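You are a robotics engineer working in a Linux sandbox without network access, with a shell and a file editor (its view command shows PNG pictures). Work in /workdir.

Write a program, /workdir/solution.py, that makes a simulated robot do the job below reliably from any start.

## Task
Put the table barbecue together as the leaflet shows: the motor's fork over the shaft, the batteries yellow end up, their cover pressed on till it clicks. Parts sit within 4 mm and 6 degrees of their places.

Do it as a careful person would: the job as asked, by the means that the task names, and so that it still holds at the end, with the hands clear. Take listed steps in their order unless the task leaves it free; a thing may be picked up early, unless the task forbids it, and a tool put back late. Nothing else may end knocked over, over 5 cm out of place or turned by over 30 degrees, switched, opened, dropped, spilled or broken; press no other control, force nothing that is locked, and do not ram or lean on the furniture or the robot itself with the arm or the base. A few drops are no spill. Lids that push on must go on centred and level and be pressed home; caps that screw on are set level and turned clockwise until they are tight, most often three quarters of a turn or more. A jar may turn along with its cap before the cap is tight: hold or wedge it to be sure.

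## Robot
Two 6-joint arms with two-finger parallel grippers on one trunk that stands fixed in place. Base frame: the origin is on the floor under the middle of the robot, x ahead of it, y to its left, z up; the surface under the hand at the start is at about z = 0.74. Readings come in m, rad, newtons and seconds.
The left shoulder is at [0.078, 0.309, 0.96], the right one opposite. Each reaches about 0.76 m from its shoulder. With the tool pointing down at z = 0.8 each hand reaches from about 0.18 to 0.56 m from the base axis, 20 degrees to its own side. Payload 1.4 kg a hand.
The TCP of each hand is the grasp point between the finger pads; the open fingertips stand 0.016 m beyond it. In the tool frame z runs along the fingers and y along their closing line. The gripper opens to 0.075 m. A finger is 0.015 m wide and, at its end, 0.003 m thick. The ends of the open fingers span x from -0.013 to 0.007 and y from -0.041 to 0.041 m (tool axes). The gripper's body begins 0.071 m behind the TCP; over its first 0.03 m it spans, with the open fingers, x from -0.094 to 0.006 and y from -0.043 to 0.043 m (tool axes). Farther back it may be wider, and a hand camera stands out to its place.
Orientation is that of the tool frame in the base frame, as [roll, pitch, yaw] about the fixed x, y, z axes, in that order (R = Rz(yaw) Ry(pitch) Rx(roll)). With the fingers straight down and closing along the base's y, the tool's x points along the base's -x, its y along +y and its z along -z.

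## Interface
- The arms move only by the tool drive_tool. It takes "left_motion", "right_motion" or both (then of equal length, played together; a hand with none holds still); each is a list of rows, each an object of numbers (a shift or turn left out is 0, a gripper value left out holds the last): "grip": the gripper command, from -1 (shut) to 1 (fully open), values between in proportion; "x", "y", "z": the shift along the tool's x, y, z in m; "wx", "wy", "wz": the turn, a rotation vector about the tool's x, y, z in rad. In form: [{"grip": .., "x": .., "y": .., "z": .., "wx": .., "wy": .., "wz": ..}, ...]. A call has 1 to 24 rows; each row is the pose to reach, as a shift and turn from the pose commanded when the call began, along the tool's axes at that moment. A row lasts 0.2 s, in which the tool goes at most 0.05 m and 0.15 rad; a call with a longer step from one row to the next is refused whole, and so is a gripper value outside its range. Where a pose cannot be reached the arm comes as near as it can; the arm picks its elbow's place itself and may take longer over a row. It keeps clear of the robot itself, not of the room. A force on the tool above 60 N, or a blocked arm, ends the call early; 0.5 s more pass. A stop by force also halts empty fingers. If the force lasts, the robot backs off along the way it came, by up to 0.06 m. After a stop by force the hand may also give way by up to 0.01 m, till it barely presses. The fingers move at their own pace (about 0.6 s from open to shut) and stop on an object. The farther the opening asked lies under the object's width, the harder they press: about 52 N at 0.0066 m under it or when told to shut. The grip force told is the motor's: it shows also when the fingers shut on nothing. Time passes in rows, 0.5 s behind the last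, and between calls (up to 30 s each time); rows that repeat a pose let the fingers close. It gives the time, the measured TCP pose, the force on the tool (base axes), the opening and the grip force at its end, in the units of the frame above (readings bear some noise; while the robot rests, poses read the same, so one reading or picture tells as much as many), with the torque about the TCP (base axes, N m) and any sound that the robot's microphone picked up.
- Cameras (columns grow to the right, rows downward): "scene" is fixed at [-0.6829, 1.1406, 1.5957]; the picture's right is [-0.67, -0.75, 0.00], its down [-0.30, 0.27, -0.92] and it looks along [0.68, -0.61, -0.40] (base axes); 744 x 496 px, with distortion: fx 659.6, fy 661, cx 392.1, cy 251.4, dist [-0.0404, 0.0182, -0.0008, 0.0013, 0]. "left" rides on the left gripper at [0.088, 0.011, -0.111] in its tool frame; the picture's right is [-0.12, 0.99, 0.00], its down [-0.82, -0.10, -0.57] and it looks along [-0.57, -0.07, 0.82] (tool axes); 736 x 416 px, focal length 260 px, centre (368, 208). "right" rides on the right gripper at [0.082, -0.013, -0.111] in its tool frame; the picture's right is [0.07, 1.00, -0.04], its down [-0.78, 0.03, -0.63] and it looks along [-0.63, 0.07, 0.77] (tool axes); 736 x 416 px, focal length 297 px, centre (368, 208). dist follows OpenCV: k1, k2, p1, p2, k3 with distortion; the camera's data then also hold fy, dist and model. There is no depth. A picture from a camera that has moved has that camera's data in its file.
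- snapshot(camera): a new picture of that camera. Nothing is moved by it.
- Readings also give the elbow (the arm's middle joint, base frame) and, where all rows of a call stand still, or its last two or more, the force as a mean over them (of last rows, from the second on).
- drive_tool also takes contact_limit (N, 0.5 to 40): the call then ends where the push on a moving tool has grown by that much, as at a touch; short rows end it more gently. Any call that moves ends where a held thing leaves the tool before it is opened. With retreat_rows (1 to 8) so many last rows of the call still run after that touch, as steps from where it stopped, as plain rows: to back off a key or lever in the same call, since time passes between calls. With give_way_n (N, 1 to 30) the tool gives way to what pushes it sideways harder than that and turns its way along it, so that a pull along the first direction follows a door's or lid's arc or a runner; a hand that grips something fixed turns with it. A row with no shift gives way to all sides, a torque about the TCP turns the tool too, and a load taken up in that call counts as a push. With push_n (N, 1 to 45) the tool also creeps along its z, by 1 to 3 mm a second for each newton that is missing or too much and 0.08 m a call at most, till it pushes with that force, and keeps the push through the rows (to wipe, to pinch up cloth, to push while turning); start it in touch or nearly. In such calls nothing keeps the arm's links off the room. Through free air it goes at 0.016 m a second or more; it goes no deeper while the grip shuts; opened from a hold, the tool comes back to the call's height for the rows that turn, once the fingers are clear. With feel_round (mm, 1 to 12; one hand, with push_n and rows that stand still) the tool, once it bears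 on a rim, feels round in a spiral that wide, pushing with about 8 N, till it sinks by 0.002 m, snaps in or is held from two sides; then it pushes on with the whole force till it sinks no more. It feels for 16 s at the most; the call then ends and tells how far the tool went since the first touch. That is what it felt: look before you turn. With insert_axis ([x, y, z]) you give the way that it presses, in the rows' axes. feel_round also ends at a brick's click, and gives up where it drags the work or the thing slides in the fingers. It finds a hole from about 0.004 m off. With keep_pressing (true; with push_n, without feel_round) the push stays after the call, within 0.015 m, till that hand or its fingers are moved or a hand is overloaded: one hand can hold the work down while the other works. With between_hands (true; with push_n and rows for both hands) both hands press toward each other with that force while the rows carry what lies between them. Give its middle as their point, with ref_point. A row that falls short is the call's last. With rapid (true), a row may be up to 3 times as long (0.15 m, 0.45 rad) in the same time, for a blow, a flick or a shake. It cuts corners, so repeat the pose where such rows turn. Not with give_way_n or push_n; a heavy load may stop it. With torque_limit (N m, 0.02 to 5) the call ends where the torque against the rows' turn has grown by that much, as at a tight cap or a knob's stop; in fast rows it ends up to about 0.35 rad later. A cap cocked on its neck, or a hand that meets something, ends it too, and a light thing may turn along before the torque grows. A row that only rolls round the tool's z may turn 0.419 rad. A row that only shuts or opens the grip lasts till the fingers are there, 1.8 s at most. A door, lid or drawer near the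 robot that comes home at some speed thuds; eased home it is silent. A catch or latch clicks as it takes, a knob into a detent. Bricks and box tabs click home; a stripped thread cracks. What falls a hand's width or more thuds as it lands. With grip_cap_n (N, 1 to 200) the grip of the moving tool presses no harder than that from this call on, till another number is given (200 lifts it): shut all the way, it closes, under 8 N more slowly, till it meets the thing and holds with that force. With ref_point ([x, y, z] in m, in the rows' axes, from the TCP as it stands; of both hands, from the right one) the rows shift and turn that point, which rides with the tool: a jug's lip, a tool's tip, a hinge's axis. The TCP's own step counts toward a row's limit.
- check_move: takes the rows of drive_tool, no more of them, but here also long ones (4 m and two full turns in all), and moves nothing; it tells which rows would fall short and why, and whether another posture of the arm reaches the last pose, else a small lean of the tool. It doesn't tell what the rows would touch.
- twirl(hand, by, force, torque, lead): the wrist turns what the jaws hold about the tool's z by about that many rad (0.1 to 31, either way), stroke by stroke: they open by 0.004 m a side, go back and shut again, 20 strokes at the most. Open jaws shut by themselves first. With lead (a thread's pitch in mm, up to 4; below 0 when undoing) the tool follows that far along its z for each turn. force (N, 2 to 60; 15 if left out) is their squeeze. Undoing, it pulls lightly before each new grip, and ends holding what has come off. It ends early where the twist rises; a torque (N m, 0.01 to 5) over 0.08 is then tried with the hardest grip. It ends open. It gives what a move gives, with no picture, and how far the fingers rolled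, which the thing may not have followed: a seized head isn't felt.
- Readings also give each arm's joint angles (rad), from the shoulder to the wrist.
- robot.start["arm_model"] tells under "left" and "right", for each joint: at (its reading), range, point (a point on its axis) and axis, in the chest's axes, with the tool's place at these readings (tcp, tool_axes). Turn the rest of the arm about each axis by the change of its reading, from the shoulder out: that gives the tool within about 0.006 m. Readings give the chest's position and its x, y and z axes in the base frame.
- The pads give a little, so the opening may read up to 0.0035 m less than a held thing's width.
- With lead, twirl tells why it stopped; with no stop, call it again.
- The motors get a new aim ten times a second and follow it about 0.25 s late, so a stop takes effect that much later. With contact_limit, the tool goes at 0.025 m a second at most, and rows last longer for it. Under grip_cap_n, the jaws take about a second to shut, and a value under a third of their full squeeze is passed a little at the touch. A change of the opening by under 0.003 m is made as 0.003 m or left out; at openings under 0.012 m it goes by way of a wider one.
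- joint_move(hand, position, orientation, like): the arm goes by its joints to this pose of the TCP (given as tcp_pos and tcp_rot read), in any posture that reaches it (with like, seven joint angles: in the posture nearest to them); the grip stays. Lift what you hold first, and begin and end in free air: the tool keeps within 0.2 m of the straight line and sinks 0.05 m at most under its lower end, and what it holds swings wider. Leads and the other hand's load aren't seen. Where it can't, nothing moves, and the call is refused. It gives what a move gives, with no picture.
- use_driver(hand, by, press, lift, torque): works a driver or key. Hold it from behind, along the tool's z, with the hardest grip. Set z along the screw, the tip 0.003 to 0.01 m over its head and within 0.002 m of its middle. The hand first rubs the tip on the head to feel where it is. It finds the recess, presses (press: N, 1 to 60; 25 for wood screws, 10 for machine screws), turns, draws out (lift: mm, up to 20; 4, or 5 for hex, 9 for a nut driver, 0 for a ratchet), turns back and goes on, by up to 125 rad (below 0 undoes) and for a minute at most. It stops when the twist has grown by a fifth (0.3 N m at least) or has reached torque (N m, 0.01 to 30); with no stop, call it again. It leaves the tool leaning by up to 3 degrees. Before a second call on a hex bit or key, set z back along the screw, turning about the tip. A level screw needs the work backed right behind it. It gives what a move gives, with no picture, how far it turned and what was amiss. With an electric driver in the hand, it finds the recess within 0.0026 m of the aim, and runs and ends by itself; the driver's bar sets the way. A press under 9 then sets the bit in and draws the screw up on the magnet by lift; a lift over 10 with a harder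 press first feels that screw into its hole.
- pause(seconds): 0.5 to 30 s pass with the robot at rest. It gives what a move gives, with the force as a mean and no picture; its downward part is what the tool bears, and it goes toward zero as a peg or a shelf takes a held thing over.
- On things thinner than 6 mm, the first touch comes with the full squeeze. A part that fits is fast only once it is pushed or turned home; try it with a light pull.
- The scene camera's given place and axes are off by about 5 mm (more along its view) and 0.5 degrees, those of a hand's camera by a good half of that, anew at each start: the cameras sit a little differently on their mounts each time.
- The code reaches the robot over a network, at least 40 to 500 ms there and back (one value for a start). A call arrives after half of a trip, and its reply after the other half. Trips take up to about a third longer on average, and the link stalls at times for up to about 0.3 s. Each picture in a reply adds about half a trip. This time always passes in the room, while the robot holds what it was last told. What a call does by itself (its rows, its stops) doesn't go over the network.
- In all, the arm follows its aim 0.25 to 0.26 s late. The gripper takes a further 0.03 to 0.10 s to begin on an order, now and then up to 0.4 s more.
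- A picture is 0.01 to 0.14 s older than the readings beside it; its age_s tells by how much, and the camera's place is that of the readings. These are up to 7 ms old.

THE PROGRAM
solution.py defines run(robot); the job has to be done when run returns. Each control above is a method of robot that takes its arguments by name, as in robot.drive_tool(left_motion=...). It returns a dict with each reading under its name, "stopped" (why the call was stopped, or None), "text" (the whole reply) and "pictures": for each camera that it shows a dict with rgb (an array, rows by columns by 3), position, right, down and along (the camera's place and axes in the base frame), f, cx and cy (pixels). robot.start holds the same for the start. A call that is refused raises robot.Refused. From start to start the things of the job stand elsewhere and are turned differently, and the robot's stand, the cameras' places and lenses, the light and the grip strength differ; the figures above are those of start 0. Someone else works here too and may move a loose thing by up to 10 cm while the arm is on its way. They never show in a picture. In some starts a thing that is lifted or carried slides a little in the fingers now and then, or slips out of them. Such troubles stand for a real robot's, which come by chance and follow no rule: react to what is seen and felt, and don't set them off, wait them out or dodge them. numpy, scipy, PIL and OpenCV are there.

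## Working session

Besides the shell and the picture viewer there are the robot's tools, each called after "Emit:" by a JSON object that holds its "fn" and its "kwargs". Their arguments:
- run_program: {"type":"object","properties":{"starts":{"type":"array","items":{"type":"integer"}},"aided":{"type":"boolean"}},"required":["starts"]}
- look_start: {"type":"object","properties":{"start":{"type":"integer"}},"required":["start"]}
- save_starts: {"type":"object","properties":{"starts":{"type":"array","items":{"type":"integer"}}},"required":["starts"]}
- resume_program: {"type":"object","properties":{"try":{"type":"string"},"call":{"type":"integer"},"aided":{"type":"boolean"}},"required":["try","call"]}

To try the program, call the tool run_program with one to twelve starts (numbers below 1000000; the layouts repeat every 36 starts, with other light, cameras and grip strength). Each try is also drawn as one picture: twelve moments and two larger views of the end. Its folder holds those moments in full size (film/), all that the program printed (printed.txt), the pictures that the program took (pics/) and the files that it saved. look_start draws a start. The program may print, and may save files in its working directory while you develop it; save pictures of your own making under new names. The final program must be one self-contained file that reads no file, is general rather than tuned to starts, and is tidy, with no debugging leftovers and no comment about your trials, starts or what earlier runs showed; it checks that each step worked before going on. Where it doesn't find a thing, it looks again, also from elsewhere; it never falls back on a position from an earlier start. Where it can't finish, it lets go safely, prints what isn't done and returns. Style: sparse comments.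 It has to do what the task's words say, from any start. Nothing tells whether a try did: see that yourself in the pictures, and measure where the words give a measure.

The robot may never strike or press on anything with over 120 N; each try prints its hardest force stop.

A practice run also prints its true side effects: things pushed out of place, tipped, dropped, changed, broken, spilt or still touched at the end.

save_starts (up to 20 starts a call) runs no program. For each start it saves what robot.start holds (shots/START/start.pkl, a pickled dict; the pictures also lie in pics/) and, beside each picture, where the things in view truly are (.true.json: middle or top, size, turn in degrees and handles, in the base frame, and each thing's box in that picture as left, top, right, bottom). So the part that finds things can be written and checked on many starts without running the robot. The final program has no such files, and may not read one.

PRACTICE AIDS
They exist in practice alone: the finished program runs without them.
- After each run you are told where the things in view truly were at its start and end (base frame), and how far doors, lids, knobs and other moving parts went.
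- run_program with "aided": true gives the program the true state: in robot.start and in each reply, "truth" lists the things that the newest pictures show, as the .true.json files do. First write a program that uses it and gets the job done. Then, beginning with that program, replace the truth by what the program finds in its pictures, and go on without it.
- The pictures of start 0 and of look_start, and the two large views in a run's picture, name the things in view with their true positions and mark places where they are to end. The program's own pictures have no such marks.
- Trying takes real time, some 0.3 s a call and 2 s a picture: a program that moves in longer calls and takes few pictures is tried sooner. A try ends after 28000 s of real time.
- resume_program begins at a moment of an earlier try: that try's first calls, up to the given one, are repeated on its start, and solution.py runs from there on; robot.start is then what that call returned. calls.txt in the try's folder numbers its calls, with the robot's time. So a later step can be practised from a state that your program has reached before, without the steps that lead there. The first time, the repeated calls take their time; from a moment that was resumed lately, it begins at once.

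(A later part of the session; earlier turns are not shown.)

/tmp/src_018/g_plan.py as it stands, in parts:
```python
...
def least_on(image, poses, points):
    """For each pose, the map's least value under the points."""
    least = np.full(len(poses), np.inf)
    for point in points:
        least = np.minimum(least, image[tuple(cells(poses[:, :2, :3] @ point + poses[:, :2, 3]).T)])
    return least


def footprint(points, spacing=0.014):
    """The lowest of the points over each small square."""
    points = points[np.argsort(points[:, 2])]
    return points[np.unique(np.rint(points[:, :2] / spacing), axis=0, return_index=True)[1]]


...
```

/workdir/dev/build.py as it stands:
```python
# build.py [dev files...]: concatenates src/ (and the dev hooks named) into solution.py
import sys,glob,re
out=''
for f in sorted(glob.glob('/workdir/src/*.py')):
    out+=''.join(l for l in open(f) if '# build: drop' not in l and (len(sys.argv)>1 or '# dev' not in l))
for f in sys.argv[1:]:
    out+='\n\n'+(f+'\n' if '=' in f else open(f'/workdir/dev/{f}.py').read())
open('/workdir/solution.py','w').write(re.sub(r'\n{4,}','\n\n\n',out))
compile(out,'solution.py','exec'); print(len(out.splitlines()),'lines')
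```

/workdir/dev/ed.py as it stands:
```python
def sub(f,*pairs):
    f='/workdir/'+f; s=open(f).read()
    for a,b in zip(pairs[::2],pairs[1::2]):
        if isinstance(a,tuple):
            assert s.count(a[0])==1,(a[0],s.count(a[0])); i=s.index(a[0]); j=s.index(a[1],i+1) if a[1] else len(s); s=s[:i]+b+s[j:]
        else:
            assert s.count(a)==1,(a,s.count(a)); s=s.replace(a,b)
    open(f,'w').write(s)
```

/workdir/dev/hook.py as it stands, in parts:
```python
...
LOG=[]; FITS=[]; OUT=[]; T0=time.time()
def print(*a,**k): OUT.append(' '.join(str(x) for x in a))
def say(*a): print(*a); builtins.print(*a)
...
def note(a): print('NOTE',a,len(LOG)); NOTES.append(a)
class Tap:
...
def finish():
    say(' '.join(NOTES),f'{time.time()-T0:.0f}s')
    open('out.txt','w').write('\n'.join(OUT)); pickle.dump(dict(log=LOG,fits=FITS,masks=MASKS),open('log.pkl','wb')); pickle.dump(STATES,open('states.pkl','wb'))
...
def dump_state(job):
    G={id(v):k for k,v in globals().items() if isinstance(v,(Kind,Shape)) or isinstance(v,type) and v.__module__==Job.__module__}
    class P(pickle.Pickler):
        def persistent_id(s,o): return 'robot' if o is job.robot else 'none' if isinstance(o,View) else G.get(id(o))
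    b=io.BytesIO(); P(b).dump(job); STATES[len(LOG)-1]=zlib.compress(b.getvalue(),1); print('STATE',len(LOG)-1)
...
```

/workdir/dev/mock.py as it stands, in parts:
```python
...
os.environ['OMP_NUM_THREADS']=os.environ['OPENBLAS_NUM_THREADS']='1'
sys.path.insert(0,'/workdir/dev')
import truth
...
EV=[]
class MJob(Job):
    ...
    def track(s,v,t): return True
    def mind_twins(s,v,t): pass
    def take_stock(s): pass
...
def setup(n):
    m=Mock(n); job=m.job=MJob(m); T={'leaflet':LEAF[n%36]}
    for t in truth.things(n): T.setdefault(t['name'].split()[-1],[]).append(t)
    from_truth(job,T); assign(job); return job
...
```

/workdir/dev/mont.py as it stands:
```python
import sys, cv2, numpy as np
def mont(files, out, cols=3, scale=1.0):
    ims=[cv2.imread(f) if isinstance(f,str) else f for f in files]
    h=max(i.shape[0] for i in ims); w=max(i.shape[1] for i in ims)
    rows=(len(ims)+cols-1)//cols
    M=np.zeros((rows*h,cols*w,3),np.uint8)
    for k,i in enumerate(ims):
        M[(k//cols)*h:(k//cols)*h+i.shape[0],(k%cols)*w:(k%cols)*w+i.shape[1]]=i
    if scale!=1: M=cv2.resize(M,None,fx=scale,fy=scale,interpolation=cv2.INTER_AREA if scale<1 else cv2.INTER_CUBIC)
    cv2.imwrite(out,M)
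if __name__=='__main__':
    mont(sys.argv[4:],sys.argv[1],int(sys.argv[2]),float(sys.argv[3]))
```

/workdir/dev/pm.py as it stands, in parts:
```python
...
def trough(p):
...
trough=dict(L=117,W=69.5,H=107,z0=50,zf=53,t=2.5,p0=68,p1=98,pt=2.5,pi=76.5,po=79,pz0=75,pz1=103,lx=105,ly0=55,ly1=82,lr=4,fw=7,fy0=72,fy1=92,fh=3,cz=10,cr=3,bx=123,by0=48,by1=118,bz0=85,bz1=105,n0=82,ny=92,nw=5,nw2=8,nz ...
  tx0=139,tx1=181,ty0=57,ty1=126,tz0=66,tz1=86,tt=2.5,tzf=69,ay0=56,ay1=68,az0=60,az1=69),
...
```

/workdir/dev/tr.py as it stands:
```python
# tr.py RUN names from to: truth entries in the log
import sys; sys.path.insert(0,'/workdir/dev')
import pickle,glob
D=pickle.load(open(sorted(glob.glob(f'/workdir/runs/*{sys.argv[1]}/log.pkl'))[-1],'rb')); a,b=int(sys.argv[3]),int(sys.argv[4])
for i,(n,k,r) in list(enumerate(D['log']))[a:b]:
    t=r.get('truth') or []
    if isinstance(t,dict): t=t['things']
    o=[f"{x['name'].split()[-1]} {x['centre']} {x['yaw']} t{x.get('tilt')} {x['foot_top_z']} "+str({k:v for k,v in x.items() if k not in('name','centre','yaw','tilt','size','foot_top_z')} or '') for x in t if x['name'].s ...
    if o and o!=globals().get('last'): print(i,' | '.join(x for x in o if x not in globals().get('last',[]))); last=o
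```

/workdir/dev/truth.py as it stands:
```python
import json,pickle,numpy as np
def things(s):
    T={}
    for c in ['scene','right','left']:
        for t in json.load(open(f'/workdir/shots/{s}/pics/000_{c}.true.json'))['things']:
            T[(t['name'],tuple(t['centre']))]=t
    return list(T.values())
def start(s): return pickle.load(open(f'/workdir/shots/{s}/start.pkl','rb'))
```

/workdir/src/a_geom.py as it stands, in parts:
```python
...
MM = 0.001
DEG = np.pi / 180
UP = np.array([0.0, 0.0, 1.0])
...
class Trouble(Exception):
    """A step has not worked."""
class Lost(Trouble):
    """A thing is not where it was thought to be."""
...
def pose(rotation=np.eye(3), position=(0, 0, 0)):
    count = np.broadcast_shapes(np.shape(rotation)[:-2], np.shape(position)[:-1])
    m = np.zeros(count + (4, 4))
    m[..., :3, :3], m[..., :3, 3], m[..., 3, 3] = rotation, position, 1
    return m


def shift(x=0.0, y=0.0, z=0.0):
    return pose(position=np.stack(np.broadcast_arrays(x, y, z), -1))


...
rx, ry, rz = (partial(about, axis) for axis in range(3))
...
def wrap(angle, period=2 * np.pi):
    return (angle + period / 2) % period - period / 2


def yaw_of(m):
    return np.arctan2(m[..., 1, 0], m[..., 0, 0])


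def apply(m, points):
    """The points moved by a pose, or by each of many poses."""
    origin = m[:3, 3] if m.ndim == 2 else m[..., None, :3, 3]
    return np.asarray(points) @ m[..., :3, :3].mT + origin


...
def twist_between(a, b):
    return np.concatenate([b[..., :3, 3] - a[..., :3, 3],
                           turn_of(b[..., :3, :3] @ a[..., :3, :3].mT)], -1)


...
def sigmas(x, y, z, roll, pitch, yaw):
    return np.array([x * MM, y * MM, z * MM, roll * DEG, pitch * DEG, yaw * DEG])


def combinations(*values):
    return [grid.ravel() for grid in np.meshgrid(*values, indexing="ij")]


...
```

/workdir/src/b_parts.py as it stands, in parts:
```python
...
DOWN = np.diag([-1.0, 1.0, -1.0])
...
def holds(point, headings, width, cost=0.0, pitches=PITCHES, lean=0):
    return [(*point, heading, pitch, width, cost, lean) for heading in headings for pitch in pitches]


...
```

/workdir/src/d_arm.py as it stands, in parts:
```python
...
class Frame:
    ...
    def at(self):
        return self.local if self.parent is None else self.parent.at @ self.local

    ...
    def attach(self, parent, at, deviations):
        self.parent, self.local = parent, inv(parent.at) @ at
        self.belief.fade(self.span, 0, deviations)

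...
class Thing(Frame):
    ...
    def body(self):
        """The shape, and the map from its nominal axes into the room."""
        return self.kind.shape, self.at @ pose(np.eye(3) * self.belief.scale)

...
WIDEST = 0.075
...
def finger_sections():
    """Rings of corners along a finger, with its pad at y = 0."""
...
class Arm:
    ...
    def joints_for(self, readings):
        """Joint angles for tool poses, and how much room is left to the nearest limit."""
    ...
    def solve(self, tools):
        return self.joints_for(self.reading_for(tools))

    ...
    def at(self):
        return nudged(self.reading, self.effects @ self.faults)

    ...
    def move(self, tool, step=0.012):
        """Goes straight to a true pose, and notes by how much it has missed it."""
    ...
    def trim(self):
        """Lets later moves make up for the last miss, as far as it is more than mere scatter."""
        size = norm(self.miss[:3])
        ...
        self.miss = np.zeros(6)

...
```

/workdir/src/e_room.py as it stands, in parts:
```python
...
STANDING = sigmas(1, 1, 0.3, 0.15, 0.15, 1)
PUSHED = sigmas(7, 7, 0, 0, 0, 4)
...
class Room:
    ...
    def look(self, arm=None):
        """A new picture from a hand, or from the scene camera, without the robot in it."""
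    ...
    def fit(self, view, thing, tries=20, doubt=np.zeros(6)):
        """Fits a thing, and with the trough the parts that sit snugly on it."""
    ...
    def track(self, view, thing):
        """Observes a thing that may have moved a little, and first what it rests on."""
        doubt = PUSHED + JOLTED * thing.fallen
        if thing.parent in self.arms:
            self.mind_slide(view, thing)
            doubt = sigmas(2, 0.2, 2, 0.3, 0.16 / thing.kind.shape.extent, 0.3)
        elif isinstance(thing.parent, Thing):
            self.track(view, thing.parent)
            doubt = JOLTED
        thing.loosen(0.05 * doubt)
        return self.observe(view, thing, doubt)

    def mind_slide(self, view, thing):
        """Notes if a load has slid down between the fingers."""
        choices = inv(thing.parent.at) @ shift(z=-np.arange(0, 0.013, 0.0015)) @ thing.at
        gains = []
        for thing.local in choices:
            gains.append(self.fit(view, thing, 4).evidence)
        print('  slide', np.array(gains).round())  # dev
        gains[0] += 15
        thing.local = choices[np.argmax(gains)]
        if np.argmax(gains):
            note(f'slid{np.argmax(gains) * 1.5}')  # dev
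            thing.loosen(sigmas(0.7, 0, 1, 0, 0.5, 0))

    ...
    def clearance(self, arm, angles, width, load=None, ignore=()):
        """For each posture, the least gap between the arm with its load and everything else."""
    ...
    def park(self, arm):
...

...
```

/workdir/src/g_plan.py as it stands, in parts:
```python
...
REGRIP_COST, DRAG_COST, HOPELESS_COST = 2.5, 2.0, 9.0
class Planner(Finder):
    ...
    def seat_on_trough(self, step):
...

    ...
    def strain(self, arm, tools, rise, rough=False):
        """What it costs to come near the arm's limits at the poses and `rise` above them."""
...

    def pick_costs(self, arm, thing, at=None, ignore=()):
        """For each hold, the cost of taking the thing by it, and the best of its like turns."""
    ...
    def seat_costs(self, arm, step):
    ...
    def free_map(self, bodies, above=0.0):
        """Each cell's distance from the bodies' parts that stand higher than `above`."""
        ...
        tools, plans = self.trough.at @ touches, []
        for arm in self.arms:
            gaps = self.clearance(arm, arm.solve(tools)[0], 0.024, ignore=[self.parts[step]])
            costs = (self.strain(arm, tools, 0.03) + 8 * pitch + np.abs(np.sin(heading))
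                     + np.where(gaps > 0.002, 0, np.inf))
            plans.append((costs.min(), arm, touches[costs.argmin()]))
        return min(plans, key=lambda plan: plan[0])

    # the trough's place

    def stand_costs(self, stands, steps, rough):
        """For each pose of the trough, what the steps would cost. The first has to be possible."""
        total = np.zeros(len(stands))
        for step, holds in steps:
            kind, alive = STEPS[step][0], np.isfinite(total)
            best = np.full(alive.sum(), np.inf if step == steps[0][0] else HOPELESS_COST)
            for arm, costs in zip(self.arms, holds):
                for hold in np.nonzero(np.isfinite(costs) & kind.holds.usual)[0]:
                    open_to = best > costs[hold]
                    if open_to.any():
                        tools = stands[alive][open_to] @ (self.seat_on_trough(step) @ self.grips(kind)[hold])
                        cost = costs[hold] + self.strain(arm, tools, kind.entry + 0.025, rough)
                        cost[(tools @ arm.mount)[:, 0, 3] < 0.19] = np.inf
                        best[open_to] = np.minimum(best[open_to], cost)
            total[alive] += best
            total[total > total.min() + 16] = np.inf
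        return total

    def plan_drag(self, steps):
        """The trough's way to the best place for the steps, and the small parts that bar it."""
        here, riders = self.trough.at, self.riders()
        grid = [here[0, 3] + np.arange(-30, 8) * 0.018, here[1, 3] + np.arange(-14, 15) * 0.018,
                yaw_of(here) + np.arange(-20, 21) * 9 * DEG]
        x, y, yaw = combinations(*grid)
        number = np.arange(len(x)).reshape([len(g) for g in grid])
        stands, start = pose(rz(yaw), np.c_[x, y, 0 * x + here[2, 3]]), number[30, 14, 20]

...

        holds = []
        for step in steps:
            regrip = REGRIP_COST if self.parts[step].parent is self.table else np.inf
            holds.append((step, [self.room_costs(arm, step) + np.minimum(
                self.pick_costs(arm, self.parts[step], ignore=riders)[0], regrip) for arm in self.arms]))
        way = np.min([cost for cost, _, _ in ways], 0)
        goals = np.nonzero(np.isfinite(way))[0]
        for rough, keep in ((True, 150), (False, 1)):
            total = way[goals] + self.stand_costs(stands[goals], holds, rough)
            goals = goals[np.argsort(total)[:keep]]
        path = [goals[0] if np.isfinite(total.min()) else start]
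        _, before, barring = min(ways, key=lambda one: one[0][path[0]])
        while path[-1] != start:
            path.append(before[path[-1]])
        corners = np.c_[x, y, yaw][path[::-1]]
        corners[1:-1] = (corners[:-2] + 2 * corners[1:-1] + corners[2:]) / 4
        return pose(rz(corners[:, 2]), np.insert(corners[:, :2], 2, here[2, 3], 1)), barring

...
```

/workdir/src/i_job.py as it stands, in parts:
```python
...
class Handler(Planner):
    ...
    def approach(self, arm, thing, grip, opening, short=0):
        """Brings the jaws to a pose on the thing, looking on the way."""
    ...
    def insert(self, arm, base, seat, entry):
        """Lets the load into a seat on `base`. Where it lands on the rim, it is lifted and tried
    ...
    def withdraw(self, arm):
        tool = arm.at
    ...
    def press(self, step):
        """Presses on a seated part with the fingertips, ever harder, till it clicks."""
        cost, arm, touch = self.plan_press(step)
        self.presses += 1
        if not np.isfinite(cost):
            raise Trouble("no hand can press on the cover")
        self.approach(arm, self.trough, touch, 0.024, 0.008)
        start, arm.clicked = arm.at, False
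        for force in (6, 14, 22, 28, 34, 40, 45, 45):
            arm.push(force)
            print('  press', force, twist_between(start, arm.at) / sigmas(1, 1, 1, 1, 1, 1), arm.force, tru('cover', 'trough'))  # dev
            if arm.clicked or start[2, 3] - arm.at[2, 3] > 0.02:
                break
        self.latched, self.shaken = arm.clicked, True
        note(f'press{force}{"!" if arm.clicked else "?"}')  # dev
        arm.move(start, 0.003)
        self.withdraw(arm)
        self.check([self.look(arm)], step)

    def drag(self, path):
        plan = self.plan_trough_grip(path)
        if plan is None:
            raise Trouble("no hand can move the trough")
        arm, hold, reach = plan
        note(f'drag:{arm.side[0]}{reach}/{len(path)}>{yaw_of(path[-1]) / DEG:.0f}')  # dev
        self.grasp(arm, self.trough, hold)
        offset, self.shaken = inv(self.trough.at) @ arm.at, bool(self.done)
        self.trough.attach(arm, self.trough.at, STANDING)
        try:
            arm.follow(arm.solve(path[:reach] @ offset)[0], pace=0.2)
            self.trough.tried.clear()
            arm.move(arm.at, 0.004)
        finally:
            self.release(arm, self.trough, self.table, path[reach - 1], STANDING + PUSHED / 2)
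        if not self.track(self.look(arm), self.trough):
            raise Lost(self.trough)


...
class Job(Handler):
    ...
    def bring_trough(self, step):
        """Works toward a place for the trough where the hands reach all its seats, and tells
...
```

View /workdir/view/a.png

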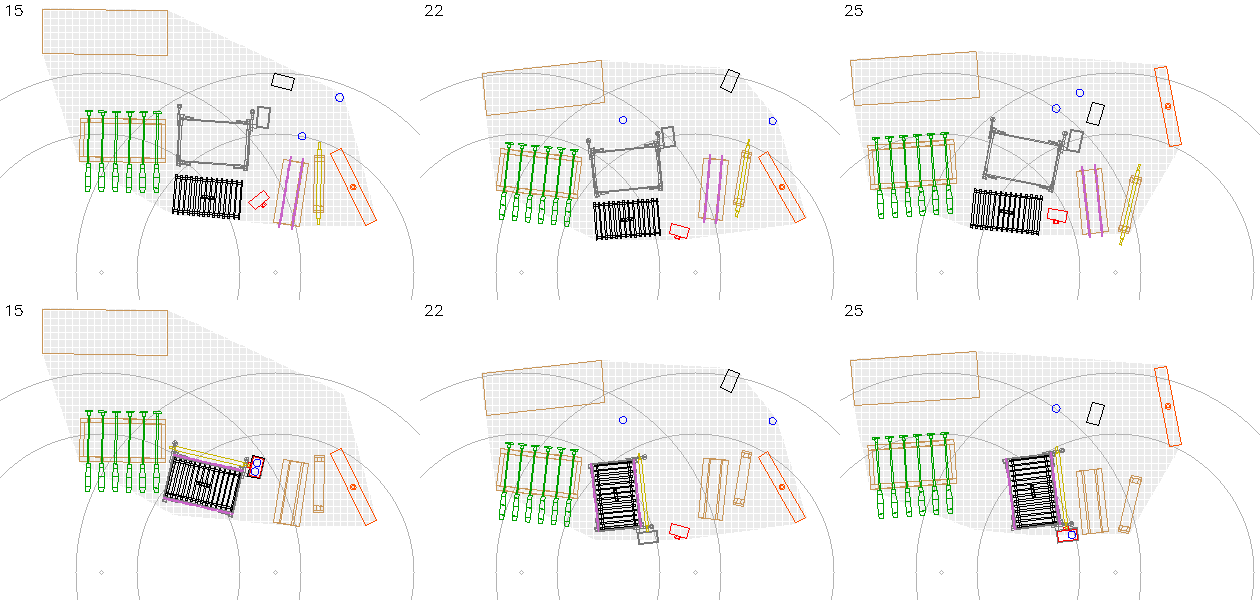

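```bash
cd /workdir && cat > /tmp/e.py <<'E'
import sys; sys.path.insert(0,'/workdir/dev')
from ed import sub
sub('src/g_plan.py',
'''    def plan_drag(self, steps):''','''    def rehearse(self, stand, steps):
        """What the steps would cost with the trough at one pose, minding all that is in the way."""
        before, total = [(thing.parent, thing.local) for thing in self.things], 0
        self.trough.local = inv(self.table.at) @ stand
        for step in steps:
            thing = self.parts[step]
            picks = np.array([self.pick_costs(arm, thing)[0] for arm in self.arms])
            seats = np.array([self.seat_costs(arm, step) for arm in self.arms])
            regrip = REGRIP_COST if thing.parent is self.table else np.inf
            total += min((picks + seats).min(), min(picks.min() + regrip, 2 * HOPELESS_COST)
                         + min(seats.min(), 2 * HOPELESS_COST)) * (1 + (step == steps[0]))
            thing.parent, thing.local = self.trough, self.seat_on_trough(step)
        for thing, (parent, local) in zip(self.things, before):
            thing.parent, thing.local = parent, local
        return total

    def plan_drag(self, steps):''',
('        for rough, keep in ((True, 150)','        _, before, barring'),
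'''        for rough in (True, False):
            total = way[goals] + self.stand_costs(stands[goals], holds, rough)
            goals = goals[np.argsort(total)[:min(200, np.isfinite(total).sum())]]
        trials = [start]
        for goal in goals:
            apart = norm(twist_between(stands[goal], stands[trials]) * np.repeat([1, 0.12], 3), axis=1)
            if len(trials) < 10 and apart.min() > 0.005 * len(trials):
                trials.append(goal)
        path = [min(trials, key=lambda goal: way[goal] + self.rehearse(stands[goal], steps))]
''',
'''                        cost[(tools @ arm.mount)[:, 0, 3] < 0.19] = np.inf
''','''                        rear = apply(tools, [arm.mount[:3, 3], (-0.08, 0, -0.08)])
                        cost[rear[..., 0].min(1) < 0.19] = np.inf
''')
sub('src/i_job.py','''        if not np.isfinite(cost):
            raise Trouble(f"no hand can bring''','''        if not np.isfinite(cost):
            if self.bring_trough(step):
                return
            raise Trouble(f"no hand can bring''')
E
python /tmp/e.py; (python dev/mock.py 15,22 > /tmp/m1 2>&1 & python dev/mock.py 25,30,12 > /tmp/m2 2>&1; wait); cat /tmp/m1 /tmp/m2
cat > /tmp/q.py <<'E'
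import sys; sys.path.insert(0,'/workdir/dev')
from mock import *
for n in range(36):
    job=setup(n)
    for t in job.parts:
        a=min(job.arms,key=lambda a:norm((t.at[:3,3]-a.foot)[:2])); d=(t.at[:3,3]-a.foot)[:2]
        if norm(d)>.68: builtins.print(n,t.kind.name,a.side,f'r {norm(d):.3f} yaw to radial {wrap(yaw_of(t.at)-np.arctan2(d[1],d[0]),np.pi)/DEG:.0f} level {job.level:.3f} s {job.scale:.2f} cost {(job.pick_costs(a,t)[0]+t.kind.holds.costs).min():.1f}')
E
python /tmp/q.py
```

```text
15 45s grR30 [trR20 0.40,-0.05,-175] grR10 reR10 reR20 shR8 moR0 baR47 baR0 (coR52*) coR0 SP guR0
22 55s grR10 [trR0 0.36,-0.04,-102] grR10 reR10 reR0 shR21 moR15 baR30 baR30 (coR47) coR10 SP guR20
25 49s grL20 [trL0 0.34,0.06,-119] grL0 reR10 reR10 shR13 moR10 baR47 baR40 coR30 SP guR40
30 55s grR30 (<the right arm finds no free way>) grL30 [trL10 0.34,-0.01,-99] grR0 reR10 reR0 shR21 moR0 baR0 baR0 coR52 SP guR52
12 48s REACH-0.00 grR40 [trR30 0.39,-0.06,-170] grR10 reR0 reR10 shR8 moR0 baR0 baR30 coR0 SP guR0
3 battery right r 0.682 yaw to radial 4 level 0.734 s 1.00 cost 2.5
4 battery cover right r 0.735 yaw to radial 37 level 0.739 s 1.00 cost inf
6 battery cover right r 0.693 yaw to radial 40 level 0.731 s 1.02 cost inf
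7 battery right r 0.688 yaw to radial -43 level 0.736 s 1.03 cost 2.2
7 battery right r 0.697 yaw to radial 63 level 0.736 s 1.03 cost 3.0
13 battery cover right r 0.696 yaw to radial 19 level 0.743 s 1.02 cost 7.3
18 battery cover right r 0.718 yaw to radial 47 level 0.738 s 0.98 cost inf
20 battery right r 0.715 yaw to radial 69 level 0.745 s 0.97 cost 5.6
21 cog guard right r 0.708 yaw to radial 79 level 0.731 s 0.99 cost inf
27 battery cover left r 0.721 yaw to radial -6 level 0.749 s 0.98 cost inf
27 cog guard right r 0.733 yaw to radial 5 level 0.749 s 0.98 cost inf
29 battery right r 0.743 yaw to radial -55 level 0.749 s 0.97 cost inf
31 battery right r 0.696 yaw to radial -68 level 0.747 s 0.96 cost 2.5
```

```bash
cd /workdir && cat > /tmp/e.py <<'E'
import sys; sys.path.insert(0,'/workdir/dev')
from ed import sub
sub('src/e_room.py',
'self.mind_slide(view, thing)','self.mind_slide(view, thing, -0.012 * UP)',
('    def mind_slide(self','        gains = []'),'''    def mind_slide(self, view, thing, way, tries=4):
        """Notes how far along a way the thing has slid, if it has."""
        choices = inv(thing.parent.at) @ pose(position=np.linspace(0, way, 9)) @ thing.at
''','self.fit(view, thing, 4).evidence','self.fit(view, thing, tries).evidence')
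sub('src/g_plan.py','''    # the trough's place
''','''    def plan_pull(self, thing):
        """How to draw a far part nearer under a fingertip: the arm, its pose and the way."""
        corners = apply(thing.body[1], thing.kind.shape.corners)
        top = np.r_[apply(thing.body[1], thing.kind.shape.middle)[:2], corners[:, 2].max()]
        arm = min(self.arms, key=lambda one: norm(top - one.foot))
        radial = np.arctan2(*(top - arm.foot)[1::-1])
        heading, pitch, roll = combinations(radial + np.arange(-30, 31, 10) * DEG,
                                            np.arange(40, 86, 5) * DEG, np.arange(-90, 91, 30) * DEG)
        axes = (rz(heading) @ ry(-pitch) @ DOWN @ rz(roll))[roll != 0]
        tips = (finger_sections()[0] * MM + [0, WIDEST / 2, 0])
        tips = np.r_[tips, tips * [1, -1, 1]] @ axes.mT
        lowest = tips[np.arange(len(tips)), tips[..., 2].argmin(1)]
        tools = pose(axes, top + 0.004 * rz(radial)[:, 0] - lowest)

        def costs(tools):
            gaps = self.clearance(arm, arm.solve(tools)[0], WIDEST, ignore=[thing])
            return self.strain(arm, tools, 0.015) + np.where(gaps > 0.008, 0, np.inf)

        first = costs(tools) + 4 * tools[:, 2, 2]
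        room = self.free_map([t.body for t in self.things if t is not thing])
        outline, plans = footprint(corners - top), []
        for angle, length in product(radial + np.arange(-60, 61, 20) * DEG, (0.03, 0.06, 0.09)):
            way = -length * rz(angle)[:, 0]
            gaps = least_on(room, pose(position=np.linspace(top, top + way, 8)), outline)
            if gaps.min() > min(0.02, gaps[0] - 0.003):
                both_ends = first + costs(shift(*way) @ tools)
                taking = self.pick_costs(arm, thing, shift(*way) @ thing.at)[0] + thing.kind.holds.costs
                cost = both_ends.min() + min(taking.min(), HOPELESS_COST) + 10 * norm(top + way - arm.foot)
                plans.append((cost, arm, tools[both_ends.argmin()], way))
        plans = [plan for plan in plans if np.isfinite(plan[0])]
        return min(plans, key=lambda plan: plan[0])[1:] if plans else None

    # the trough's place
''')
sub('src/i_job.py','''    def drag(self, path):''','''    def pull(self, thing):
        """Slides a part into reach under a fingertip, and tells whether there was a way to."""
        plan = self.plan_pull(thing)
        if plan is None:
            return False
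        arm, tool, way = plan
        note(f'pull{thing.kind.name}{arm.joints_for(tool)[0].round(1)}{way.round(3)}')  # dev
        touch = inv(thing.at) @ tool
        self.approach(arm, thing, inv(thing.at) @ shift(z=0.008) @ tool, WIDEST)
        arm.trim()
        pressed = shift(z=-0.004) @ thing.at @ touch
        arm.move(pressed, 0.003)
        print('  pressed', arm.miss / sigmas(1, 1, 1, 1, 1, 1), arm.force)  # dev
        thing.attach(self.table, shift(*way) @ thing.at, STANDING + PUSHED * [0.7, 0.7, 0, 0, 0, 3])
        arm.move(shift(*way) @ pressed, 0.005)
        print('  pulled', arm.miss / sigmas(1, 1, 1, 1, 1, 1), arm.force)  # dev
        self.withdraw(arm)
        view = self.look(arm)
        self.mind_slide(view, thing, -way, 60)
        if not self.track(view, thing):
            raise Lost(thing)
        return True

    def drag(self, path):''')
E
python /tmp/e.py; cat > /tmp/q.py <<'E'
import sys; sys.path.insert(0,'/workdir/dev')
from mock import *
for n in (4,6,13,18,20,21,27,29):
    job=setup(n)
    for t in job.parts:
        a=min(job.arms,key=lambda a:norm((t.at[:3,3]-a.foot)[:2])); d=(t.at[:3,3]-a.foot)[:2]
        if norm(d)>.69:
            P=job.plan_pull(t)
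            if P is None: builtins.print(n,t.kind.name,None); continue
            arm,tool,way=P; builtins.print(n,t.kind.name,arm.solve(tool),'pitch',np.arccos(-tool[2,2])/DEG,way)
            EV.clear()
            try: job.pull(t)
            except Trouble as e: builtins.print(e)
            builtins.print(EV)
E
python /tmp/q.py
```

```text
4 battery cover (array([-0.03,  1.43, -0.69, -2.  ,  0.57,  1.74]), np.float64(0.18516031312374193)) pitch 75.0 [-0.07 -0.06 -0.  ]Traceback (most recent call last):
  File "/tmp/q.py", line 12, in <module>
    try: job.pull(t)
         ~~~~~~~~^^^
  File "/workdir/src/i_job.py", line 256, in pull
    self.mind_slide(view, thing, -way, 60)
    ~~~~~~~~~~~~~~~^^^^^^^^^^^^^^^^^^^^^^^
  File "/workdir/src/e_room.py", line 150, in mind_slide
    gains.append(self.fit(view, thing, tries).evidence)
                 ~~~~~~~~^^^^^^^^^^^^^^^^^^^^
  File "/workdir/dev/hook.py", line 24, in fit
    t=time.time(); F=_fit(s,view,thing,*a,**k); d=twist_between(thing.at,F.at)/sigmas(1,1,1,1,1,1)
                     ~~~~^^^^^^^^^^^^^^^^^^^^^
  File "/workdir/src/e_room.py", line 107, in fit
    slope, noise = self.expect(view, thing)
                   ~~~~~~~~~~~^^^^^^^^^^^^^
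  File "/workdir/src/e_room.py", line 88, in expect
    self.restored(view)
    ~~~~~~~~~~~~~^^^^^^
  File "/workdir/src/e_room.py", line 81, in restored
    if view.reading is not None:
       ^^^^^^^^^^^^
AttributeError: 'NoneType' object has no attribute 'reading'
```

```bash
cd /workdir && sed -i 's/    def mind_twins(s,v,t): pass/    def mind_twins(s,v,t): pass\n    def mind_slide(s,*a): pass/' dev/mock.py && python /tmp/q.py | cut -c1-150 && cat > dev/r3.py <<'E'
def run(robot):
    tap=Tap(robot)
    try:
        job=Job(tap); job.take_stock(); dump_state(job); note(f'S{len(LOG)-1}')
        for t in job.parts:
            if min(norm((t.at[:3,3]-a.foot)[:2]) for a in job.arms)>.685:
                try: job.pull(t)
                except Trouble as e: note(f'[{e}]')
                say(t.kind.name,t.at[:3,3]*1000)
        for a in job.arms: job.park(a)
    except Exception: say(traceback.format_exc()[-700:])
    finish()
E
python dev/build.py hook r3
```

```text
4 battery cover (array([-0.03,  1.43, -0.69, -2.  ,  0.57,  1.74]), np.float64(0.18516031312374193)) pitch 75.0 [-0.07 -0.06 -0.  ]
[]
6 battery cover (array([-0.05,  1.27, -0.63, -1.59, -0.1 , -1.64]), np.float64(0.21654336650191658)) pitch 54.99999999999999 [-0.05 -0.08 -0.  ]
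[]
13 battery cover (array([ 0.01,  1.25, -0.64, -1.54, -0.28, -1.77]), np.float64(0.2145366373232918)) pitch 54.99999999999999 [-0.08 -0.03 -0.  ]
[]
18 battery cover (array([ 0.34,  1.33, -0.62, -1.84, -0.12, -1.63]), np.float64(0.2262199290984443)) pitch 65.0 [-0.04 -0.04 -0.  ]
[]
20 battery (array([-0.29,  1.25, -0.56, -1.82, -0.12, -1.63]), np.float64(0.26144057780077007)) pitch 65.0 [-0.09 -0.01 -0.  ]
[]
21 cog guard (array([ 0.08,  1.31, -0.63, -1.7 ,  0.3 ,  1.75]), np.float64(0.21845133903758485)) pitch 59.99999999999999 [-0.09 -0.01 -0.  ]
[]
27 battery cover (array([-0.3 ,  1.3 , -0.62, -1.79, -0.32, -1.73]), np.float64(0.22371707359507748)) pitch 65.0 [-0.03  0.05 -0.  ]
[]
27 cog guard (array([ 0.12,  1.38, -0.59, -2.08, -0.35, -1.67]), np.float64(0.24664914142281807)) pitch 75.0 [-0.09 -0.01 -0.  ]
[]
29 battery (array([-0.06,  1.37, -0.66, -2.  ,  0.35,  1.67]), np.float64(0.20241462486477907)) pitch 75.0 [-0.09  0.   -0.  ]
[]
2471 lines
```

Emit:
{"fn": "run_program", "kwargs": {"starts": [4,27,29], "aided": true}}

```text
start 4: the program ran to its end; ended at 115 s after 47 calls; force stops 0; side effects: none; picture: runs/020_start4/film.png
truly, at the start (base frame, m): barbecue trough middle [0.689, -0.099, 0.821], turned -9.0 degrees; charcoal grate middle [0.322, -0.029, 0.767], turned -86.0 degrees; notched spit rest middle [0.346, -0.307, 0.776], turned 7.0 degrees; notched spit rest middle [0.342, -0.265, 0.776], turned 7.0 degrees; brass worm shaft middle [0.399, -0.389, 0.761], turned -177.0 degrees; red spit motor middle [0.458, -0.116, 0.772], turned 100.0 degrees; blue battery middle [0.264, -0.206, 0.763], turned 23.0 degrees; blue battery middle [0.638, -0.515, 0.763], turned -168.0 degrees; cogged spit middle [0.445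, 0.458, 0.763], turned -77.0 degrees; cogged spit middle [0.455, 0.414, 0.763], turned -77.0 degrees; cogged spit middle [0.465, 0.368, 0.763], turned -77.0 degrees; cogged spit middle [0.475, 0.323, 0.763], turned -77.0 degrees; cogged spit middle [0.485, 0.279, 0.763], turned -77.0 degrees; cogged spit middle [0.495, 0.234, 0.763], turned -77.0 degrees; red cog guard middle [0.393, -0.505, 0.752], turned -12.0 degrees; battery cover middle [0.795, -0.274, 0.754], turned -141.0 degrees
truly, at the end (base frame, m): barbecue trough middle [0.689, -0.099, 0.821], turned -9.0 degrees; charcoal grate middle [0.322, -0.029, 0.767], turned -86.0 degrees; notched spit rest middle [0.346, -0.307, 0.776], turned 7.0 degrees; notched spit rest middle [0.342, -0.265, 0.776], turned 7.0 degrees; brass worm shaft middle [0.399, -0.389, 0.761], turned -177.0 degrees; blue battery middle [0.264, -0.206, 0.763], turned 23.0 degrees; blue battery middle [0.638, -0.515, 0.763], turned -168.0 degrees; cogged spit middle [0.445, 0.458, 0.763], turned -77.0 degrees; cogged spit middle [0.455, 0.414, 0.763], turned -77.0 degrees; cogged spit middle [0.465, 0.368, 0.763], turned -77.0 degrees; cogged spit middle [0.475, 0.323, 0.763], turned -77.0 degrees; cogged spit middle [0.485, 0.279, 0.763], turned -77.0 degrees; cogged spit middle [0.495, 0.234, 0.763], turned -77.0 degrees; red cog guard middle [0.393, -0.505, 0.752], turned -12.0 degrees; battery cover middle [0.718, -0.296, 0.754], turned -134.0 degrees; shaft block middle [0.399, -0.39, 0.751], turned -87.0 degrees
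battery cover [ 723.52 -300.71  741.  ]
S31 pullbattery cover[-0.   1.4 -0.7 -2.   0.6  1.7][-0.08 -0.03 -0.  ] 241s

start 27: the program ran to its end; ended at 148 s after 62 calls; force stops 0; side effects: none; picture: runs/020_start27/film.png
truly, at the start (base frame, m): barbecue trough middle [0.468, 0.145, 0.829], turned -88.0 degrees; charcoal grate middle [0.276, 0.157, 0.776], turned -88.0 degrees; notched spit rest middle [0.419, -0.16, 0.785], turned -2.0 degrees; notched spit rest middle [0.42, -0.121, 0.785], turned -2.0 degrees; brass worm shaft middle [0.349, -0.235, 0.77], turned -177.0 degrees; red spit motor middle [0.34, -0.005, 0.781], turned -20.0 degrees; blue battery middle [0.472, -0.351, 0.773], turned 179.0 degrees; blue battery middle [0.62, 0.219, 0.773], turned -142.0 degrees; cogged spit middle [0.333, 0.587, 0.772], turned -85.0 degrees; cogged spit middle [0.337, 0.541, 0.772], turned -85.0 degrees; cogged spit middle [0.341, 0.497, 0.772], turned -85.0 degrees; cogged spit middle [0.345, 0.451, 0.772], turned -85.0 degrees; cogged spit middle [0.349, 0.406, 0.772], turned -85.0 degrees; cogged spit middle [0.353, 0.36, 0.772], turned -85.0 degrees; red cog guard middle [0.789, -0.221, 0.761], turned 11.0 degrees; battery cover middle [0.748, 0.085, 0.763], turned -23.0 degrees
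truly, at the end (base frame, m): barbecue trough middle [0.468, 0.145, 0.829], turned -88.0 degrees; charcoal grate middle [0.276, 0.157, 0.776], turned -88.0 degrees; notched spit rest middle [0.419, -0.16, 0.785], turned -2.0 degrees; notched spit rest middle [0.42, -0.121, 0.785], turned -2.0 degrees; brass worm shaft middle [0.349, -0.235, 0.77], turned -177.0 degrees; red spit motor middle [0.34, -0.005, 0.781], turned -20.0 degrees; blue battery middle [0.472, -0.351, 0.773], turned 179.0 degrees; blue battery middle [0.62, 0.219, 0.773], turned -142.0 degrees; cogged spit middle [0.333, 0.587, 0.772], turned -85.0 degrees; cogged spit middle [0.337, 0.541, 0.772], turned -85.0 degrees; cogged spit middle [0.341, 0.497, 0.772], turned -85.0 degrees; cogged spit middle [0.345, 0.451, 0.772], turned -85.0 degrees; cogged spit middle [0.349, 0.406, 0.772], turned -85.0 degrees; cogged spit middle [0.353, 0.36, 0.772], turned -85.0 degrees; red cog guard middle [0.707, -0.231, 0.761], turned 10.0 degrees; battery cover middle [0.746, 0.089, 0.763], turned -24.0 degrees
battery cover [745.68  88.03 746.91]
cog guard [ 703.51 -230.15  747.5 ]
S31 pullbattery cover[-0.3  1.3 -0.6 -1.8 -0.3 -1.7][-0.03  0.05 -0.  ] slid12.0 pullcog guard[ 0.1  1.4 -0.6 -1.9 -0.3 -1.7][-0.09 -0.01 -0.  ] 263s

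start 29: the program ran to its end; ended at 131 s after 47 calls; force stops 0; side effects: none; picture: runs/020_start29/film.png
truly, at the start (base frame, m): barbecue trough middle [0.593, -0.007, 0.829], turned -88.0 degrees; charcoal grate middle [0.378, 0.049, 0.776], turned -93.0 degrees; notched spit rest middle [0.433, -0.267, 0.785], turned 7.0 degrees; notched spit rest middle [0.428, -0.226, 0.785], turned 7.0 degrees; brass worm shaft middle [0.448, -0.354, 0.77], turned -179.0 degrees; red spit motor middle [0.371, -0.124, 0.781], turned 112.0 degrees; blue battery middle [0.61, -0.552, 0.772], turned -33.0 degrees; blue battery middle [0.802, -0.333, 0.772], turned -58.0 degrees; cogged spit middle [0.42, 0.468, 0.772], turned -58.0 degrees; cogged spit middle [0.442, 0.43, 0.772], turned -59.0 degrees; cogged spit middle [0.465, 0.391, 0.772], turned -59.0 degrees; cogged spit middle [0.489, 0.352, 0.772], turned -59.0 degrees; cogged spit middle [0.512, 0.313, 0.772], turned -59.0 degrees; cogged spit middle [0.535, 0.275, 0.772], turned -59.0 degrees; red cog guard middle [0.549, -0.471, 0.761], turned -174.0 degrees; battery cover middle [0.593, -0.239, 0.763], turned -178.0 degrees
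truly, at the end (base frame, m): barbecue trough middle [0.593, -0.007, 0.829], turned -88.0 degrees; charcoal grate middle [0.378, 0.049, 0.776], turned -93.0 degrees; notched spit rest middle [0.433, -0.267, 0.785], turned 7.0 degrees; notched spit rest middle [0.428, -0.226, 0.785], turned 7.0 degrees; brass worm shaft middle [0.448, -0.354, 0.77], turned -179.0 degrees; red spit motor middle [0.371, -0.124, 0.781], turned 112.0 degrees; blue battery middle [0.61, -0.552, 0.772], turned -33.0 degrees; blue battery middle [0.715, -0.33, 0.772], turned -58.0 degrees; cogged spit middle [0.42, 0.468, 0.772], turned -58.0 degrees; cogged spit middle [0.442, 0.43, 0.772], turned -59.0 degrees; cogged spit middle [0.465, 0.391, 0.772], turned -59.0 degrees; cogged spit middle [0.489, 0.352, 0.772], turned -59.0 degrees; cogged spit middle [0.512, 0.313, 0.772], turned -59.0 degrees; cogged spit middle [0.535, 0.275, 0.772], turned -59.0 degrees; red cog guard middle [0.549, -0.471, 0.761], turned -174.0 degrees; battery cover middle [0.593, -0.239, 0.763], turned -178.0 degrees
battery [ 702.62 -335.41  748.73]
S31 pullbattery[-0.   1.3 -0.5 -2.1 -0.4 -1.7][-0.09  0.01 -0.  ] 245s
```

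```bash
cd /workdir && for s in 4 27 29; do grep -A22 "NOTE pull" runs/020_start$s/out.txt | grep -v "^--" | cut -c1-120 | awk '!(/fit/ && ++n%2==1)'; done; python dev/tr.py 020_start29 battery 36 50; python dev/sf.py 020_start27 3 0.56 p6 p8 p10 p12 p14 p16 p20 p22 p24 p26 p28 p30
```

```text
NOTE pullbattery cover[-0.   1.4 -0.7 -2.   0.6  1.7][-0.08 -0.03 -0.  ] 32
     fit 79 pic 35 battery cover 0.74/525 d [ 2.3  4.  -1.6  0.4 -0.1  0.6] scale 0.9945
     fit 81 pic 38 battery cover 0.73/542 d [ 0.5  1.7 -1.3  0.1 -0.2 -0.1] scale 0.9956
  pressed [ 2.98  0.62  5.31 -0.05 -0.99  0.13] [-4.8  0.2  3.1]
  pulled [ 2.17  2.77  5.53 -0.17 -1.66  0.08] [3.2 0.6 0.1]
     fit 83 pic 45 battery cover 0.81/472 d [-3.2  5.1 -0.5  0.2 -0.3  6.2] scale 0.9962
     fit 85 pic 45 battery cover 0.78/503 d [-24.7  -4.1   0.2  -0.6   0.4   6. ] scale 0.9962
     fit 87 pic 45 battery cover 0.28/410 d [ 1.1  6.  -1.8  0.1  0.   4.8] scale 0.9962
     fit 89 pic 45 battery cover 0.24/407 d [-10.7  -3.3  -4.6   0.1   0.3   2. ] scale 0.9962
  slide [281. 265. 283. 268.  85.  12.   5.  -6. -40.]
     fit 91 pic 45 battery cover 0.81/502 d [ 7.1  9.1 -0.3  0.1 -0.3  6. ] scale 0.9962
battery cover [ 723.52 -300.71  741.  ]
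S31 pullbattery cover[-0.   1.4 -0.7 -2.   0.6  1.7][-0.08 -0.03 -0.  ] 241s
NOTE pullbattery cover[-0.3  1.3 -0.6 -1.8 -0.3 -1.7][-0.03  0.05 -0.  ] 32
     fit 81 pic 36 battery cover 0.82/484 d [-1.4 -4.  -2.8 -0.   0.2 -0. ] scale 0.9870
     fit 83 pic 39 battery cover 0.82/516 d [-0.4 -1.9 -0.8  0.  -0.1 -0.2] scale 0.9872
  pressed [ 1.78 -0.69  6.   -0.21 -0.87 -0.06] [-7.8  3.3  2.8]
  pulled [-1.22 -1.3  -2.86 -0.14  0.5  -0.25] [ 6.4 -2.2 -3.4]
     fit 85 pic 46 battery cover 0.18/502 d [ 1.5 -5.4  0.1  0.   0.  -1. ] scale 0.9873
     fit 87 pic 46 battery cover 0.22/500 d [ 2.7  2.9 -0.2 -0.  -0.  -0.4] scale 0.9873
     fit 89 pic 46 battery cover 0.80/431 d [ 11.7 -14.4   0.9  -0.1  -0.4  -0.2] scale 0.9873
     fit 91 pic 46 battery cover 0.81/431 d [ 3.8 -2.1  0.6 -0.2 -0.4 -0.3] scale 0.9873
  slide [-33. -34. -13. -13.  72. 238. 239. 240. 240.]
NOTE slid12.0 47
     fit 93 pic 46 battery cover 0.81/430 d [-0.1  4.   0.5 -0.2 -0.6 -0.3] scale 0.9873
battery cover [745.68  88.03 746.91]
NOTE pullcog guard[ 0.1  1.4 -0.6 -1.9 -0.3 -1.7][-0.09 -0.01 -0.  ] 47
     fit 95 pic 51 cog guard 0.82/1475 d [-1.1  0.2  1.4 -0.2  0.2  0.2] scale 0.9872
     fit 97 pic 54 cog guard 0.77/1550 d [-0.1 -2.1 -0.1 -0.1  0.1 -0.2] scale 0.9869
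  pressed [ 1.41  0.1   4.86  0.11 -0.77  0.15] [3.  0.2 1.2]
  pulled [ 2.35  0.41  4.59  0.16 -1.48  0.24] [-4.  -0.3  2.5]
     fit 99 pic 61 cog guard 0.82/1393 d [ 7.7  1.6  0.3 -0.1 -0.  -0.2] scale 0.9870
     fit 101 pic 61 cog guard 0.82/1393 d [-14.7  -0.8   0.4  -0.1  -0.   -0.2] scale 0.9870
     fit 103 pic 61 cog guard 0.61/1232 d [-2.4  2.3 -0.3 -0.2  0.1 -0.4] scale 0.9870
     fit 105 pic 61 cog guard 0.58/1063 d [-4.7  3.1 -0.8 -0.2  0.2 -0.5] scale 0.9870
     fit 107 pic 61 cog guard 0.55/943 d [-7.6  4.1 -1.  -0.2  0.2 -0.5] scale 0.9870
  slide [793. 792. 793. 545. 446. 415. 353. 316. 285.]
     fit 109 pic 61 cog guard 0.82/1393 d [ 7.7  1.6  0.3 -0.1 -0.  -0.2] scale 0.9870
cog guard [ 703.51 -230.15  747.5 ]
S31 pullbattery cover[-0.3  1.3 -0.6 -1.8 -0.3 -1.7][-0.03  0.05 -0.  ] slid12.0 pullcog guard[ 0.1  1.4 -0.6 -1.9 -0.3 
NOTE pullbattery[-0.   1.3 -0.5 -2.1 -0.4 -1.7][-0.09  0.01 -0.  ] 32
     fit 81 pic 36 battery 0.83/333 d [-3.   1.5  1.8 -0.3 -0.1  0.1] scale 0.9807
  twins battery [ 56.83 -56.98]
     fit 83 pic 39 battery 0.80/365 d [-0.2 -2.3  0.2 -0.4  0.1 -0.1] scale 0.9795
  twins battery [ 54.82 -55.33]
  pressed [ 0.85  0.25  5.46 -0.11 -1.16 -0.09] [-4.6  0.2  2.7]
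  pulled [ 3.27  0.37  6.9   0.29 -1.69  0.02] [ 2.5  0.2 -0.5]
     fit 85 pic 46 battery 0.84/322 d [-7.3 -0.2  1.3 -0.2 -0.1 -0.4] scale 0.9788
     fit 87 pic 46 battery 0.26/329 d [-5.8 11.1 -1.6 -0.2  0.4  1.3] scale 0.9788
     fit 89 pic 46 battery 0.20/283 d [-7.3 -7.9 -0.3 -0.1  0.2 -0.5] scale 0.9788
     fit 91 pic 46 battery 0.10/275 d [-1.2 -3.6 -0.1  0.1 -0.  -0.2] scale 0.9788
  slide [189. 189. 186.   4. -10. -13. -14. -41.  -8.]
     fit 93 pic 46 battery 0.84/323 d [ 3.8 -0.6  1.4 -0.2 -0.1 -0.2] scale 0.9788
battery [ 702.62 -335.41  748.73]
S31 pullbattery[-0.   1.3 -0.5 -2.1 -0.4 -1.7][-0.09  0.01 -0.  ] 245s
36 battery [0.61, -0.552, 0.772] -33.0 t0 [0.749, 0.796]  | battery [0.802, -0.333, 0.772] -58.0 t0 [0.749, 0.796] 
41 battery [0.802, -0.333, 0.773] -58.0 t1 [0.749, 0.796] 
42 battery [0.716, -0.33, 0.772] -58.0 t0 [0.749, 0.796] 
43 battery [0.715, -0.33, 0.772] -58.0 t0 [0.749, 0.796] 
```

View /workdir/view/a.png

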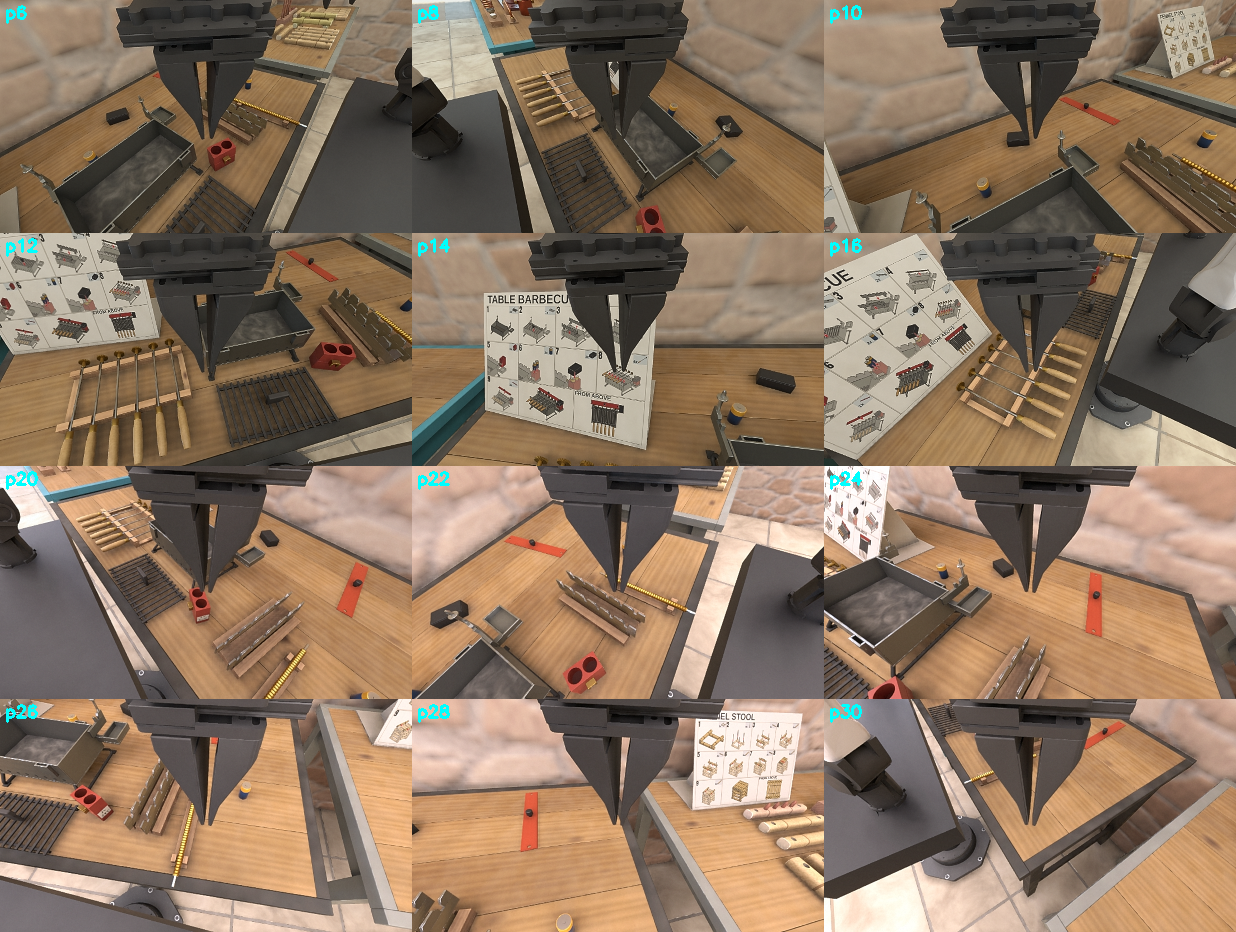

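```bash
cd /workdir && python dev/tr.py 020_start27 cover 36 50;python dev/tr.py 020_start4 cover 36 50; sed -n '40,46p' runs/020_start27/calls.txt | cut -c1-200; ls runs/020_start27/film
```

```text
36 cover [0.748, 0.085, 0.763] -23.0 t0 [0.749, 0.777] 
42 cover [0.746, 0.089, 0.763] -24.0 t0 [0.749, 0.777] 
36 cover [0.795, -0.274, 0.754] -141.0 t0 [0.739, 0.768] 
40 cover [0.799, -0.273, 0.754] -141.0 t0 [0.739, 0.768] 
41 cover [0.719, -0.296, 0.754] -134.0 t0 [0.739, 0.768] 
42 cover [0.718, -0.296, 0.754] -134.0 t0 [0.739, 0.768] 
40 102.2 s drive_tool
41 104.1 s drive_tool
42 107.3 s drive_tool
43 108.9 s drive_tool
44 110.6 s drive_tool
45 111.9 s drive_tool
46 112.0 s snapshot
00_0s.png
01_13s.png
02_26s.png
03_34s.png
04_47s.png
05_54s.png
06_93s.png
07_104s.png
08_119s.png
09_126s.png
10_141s.png
11_148s.png
```

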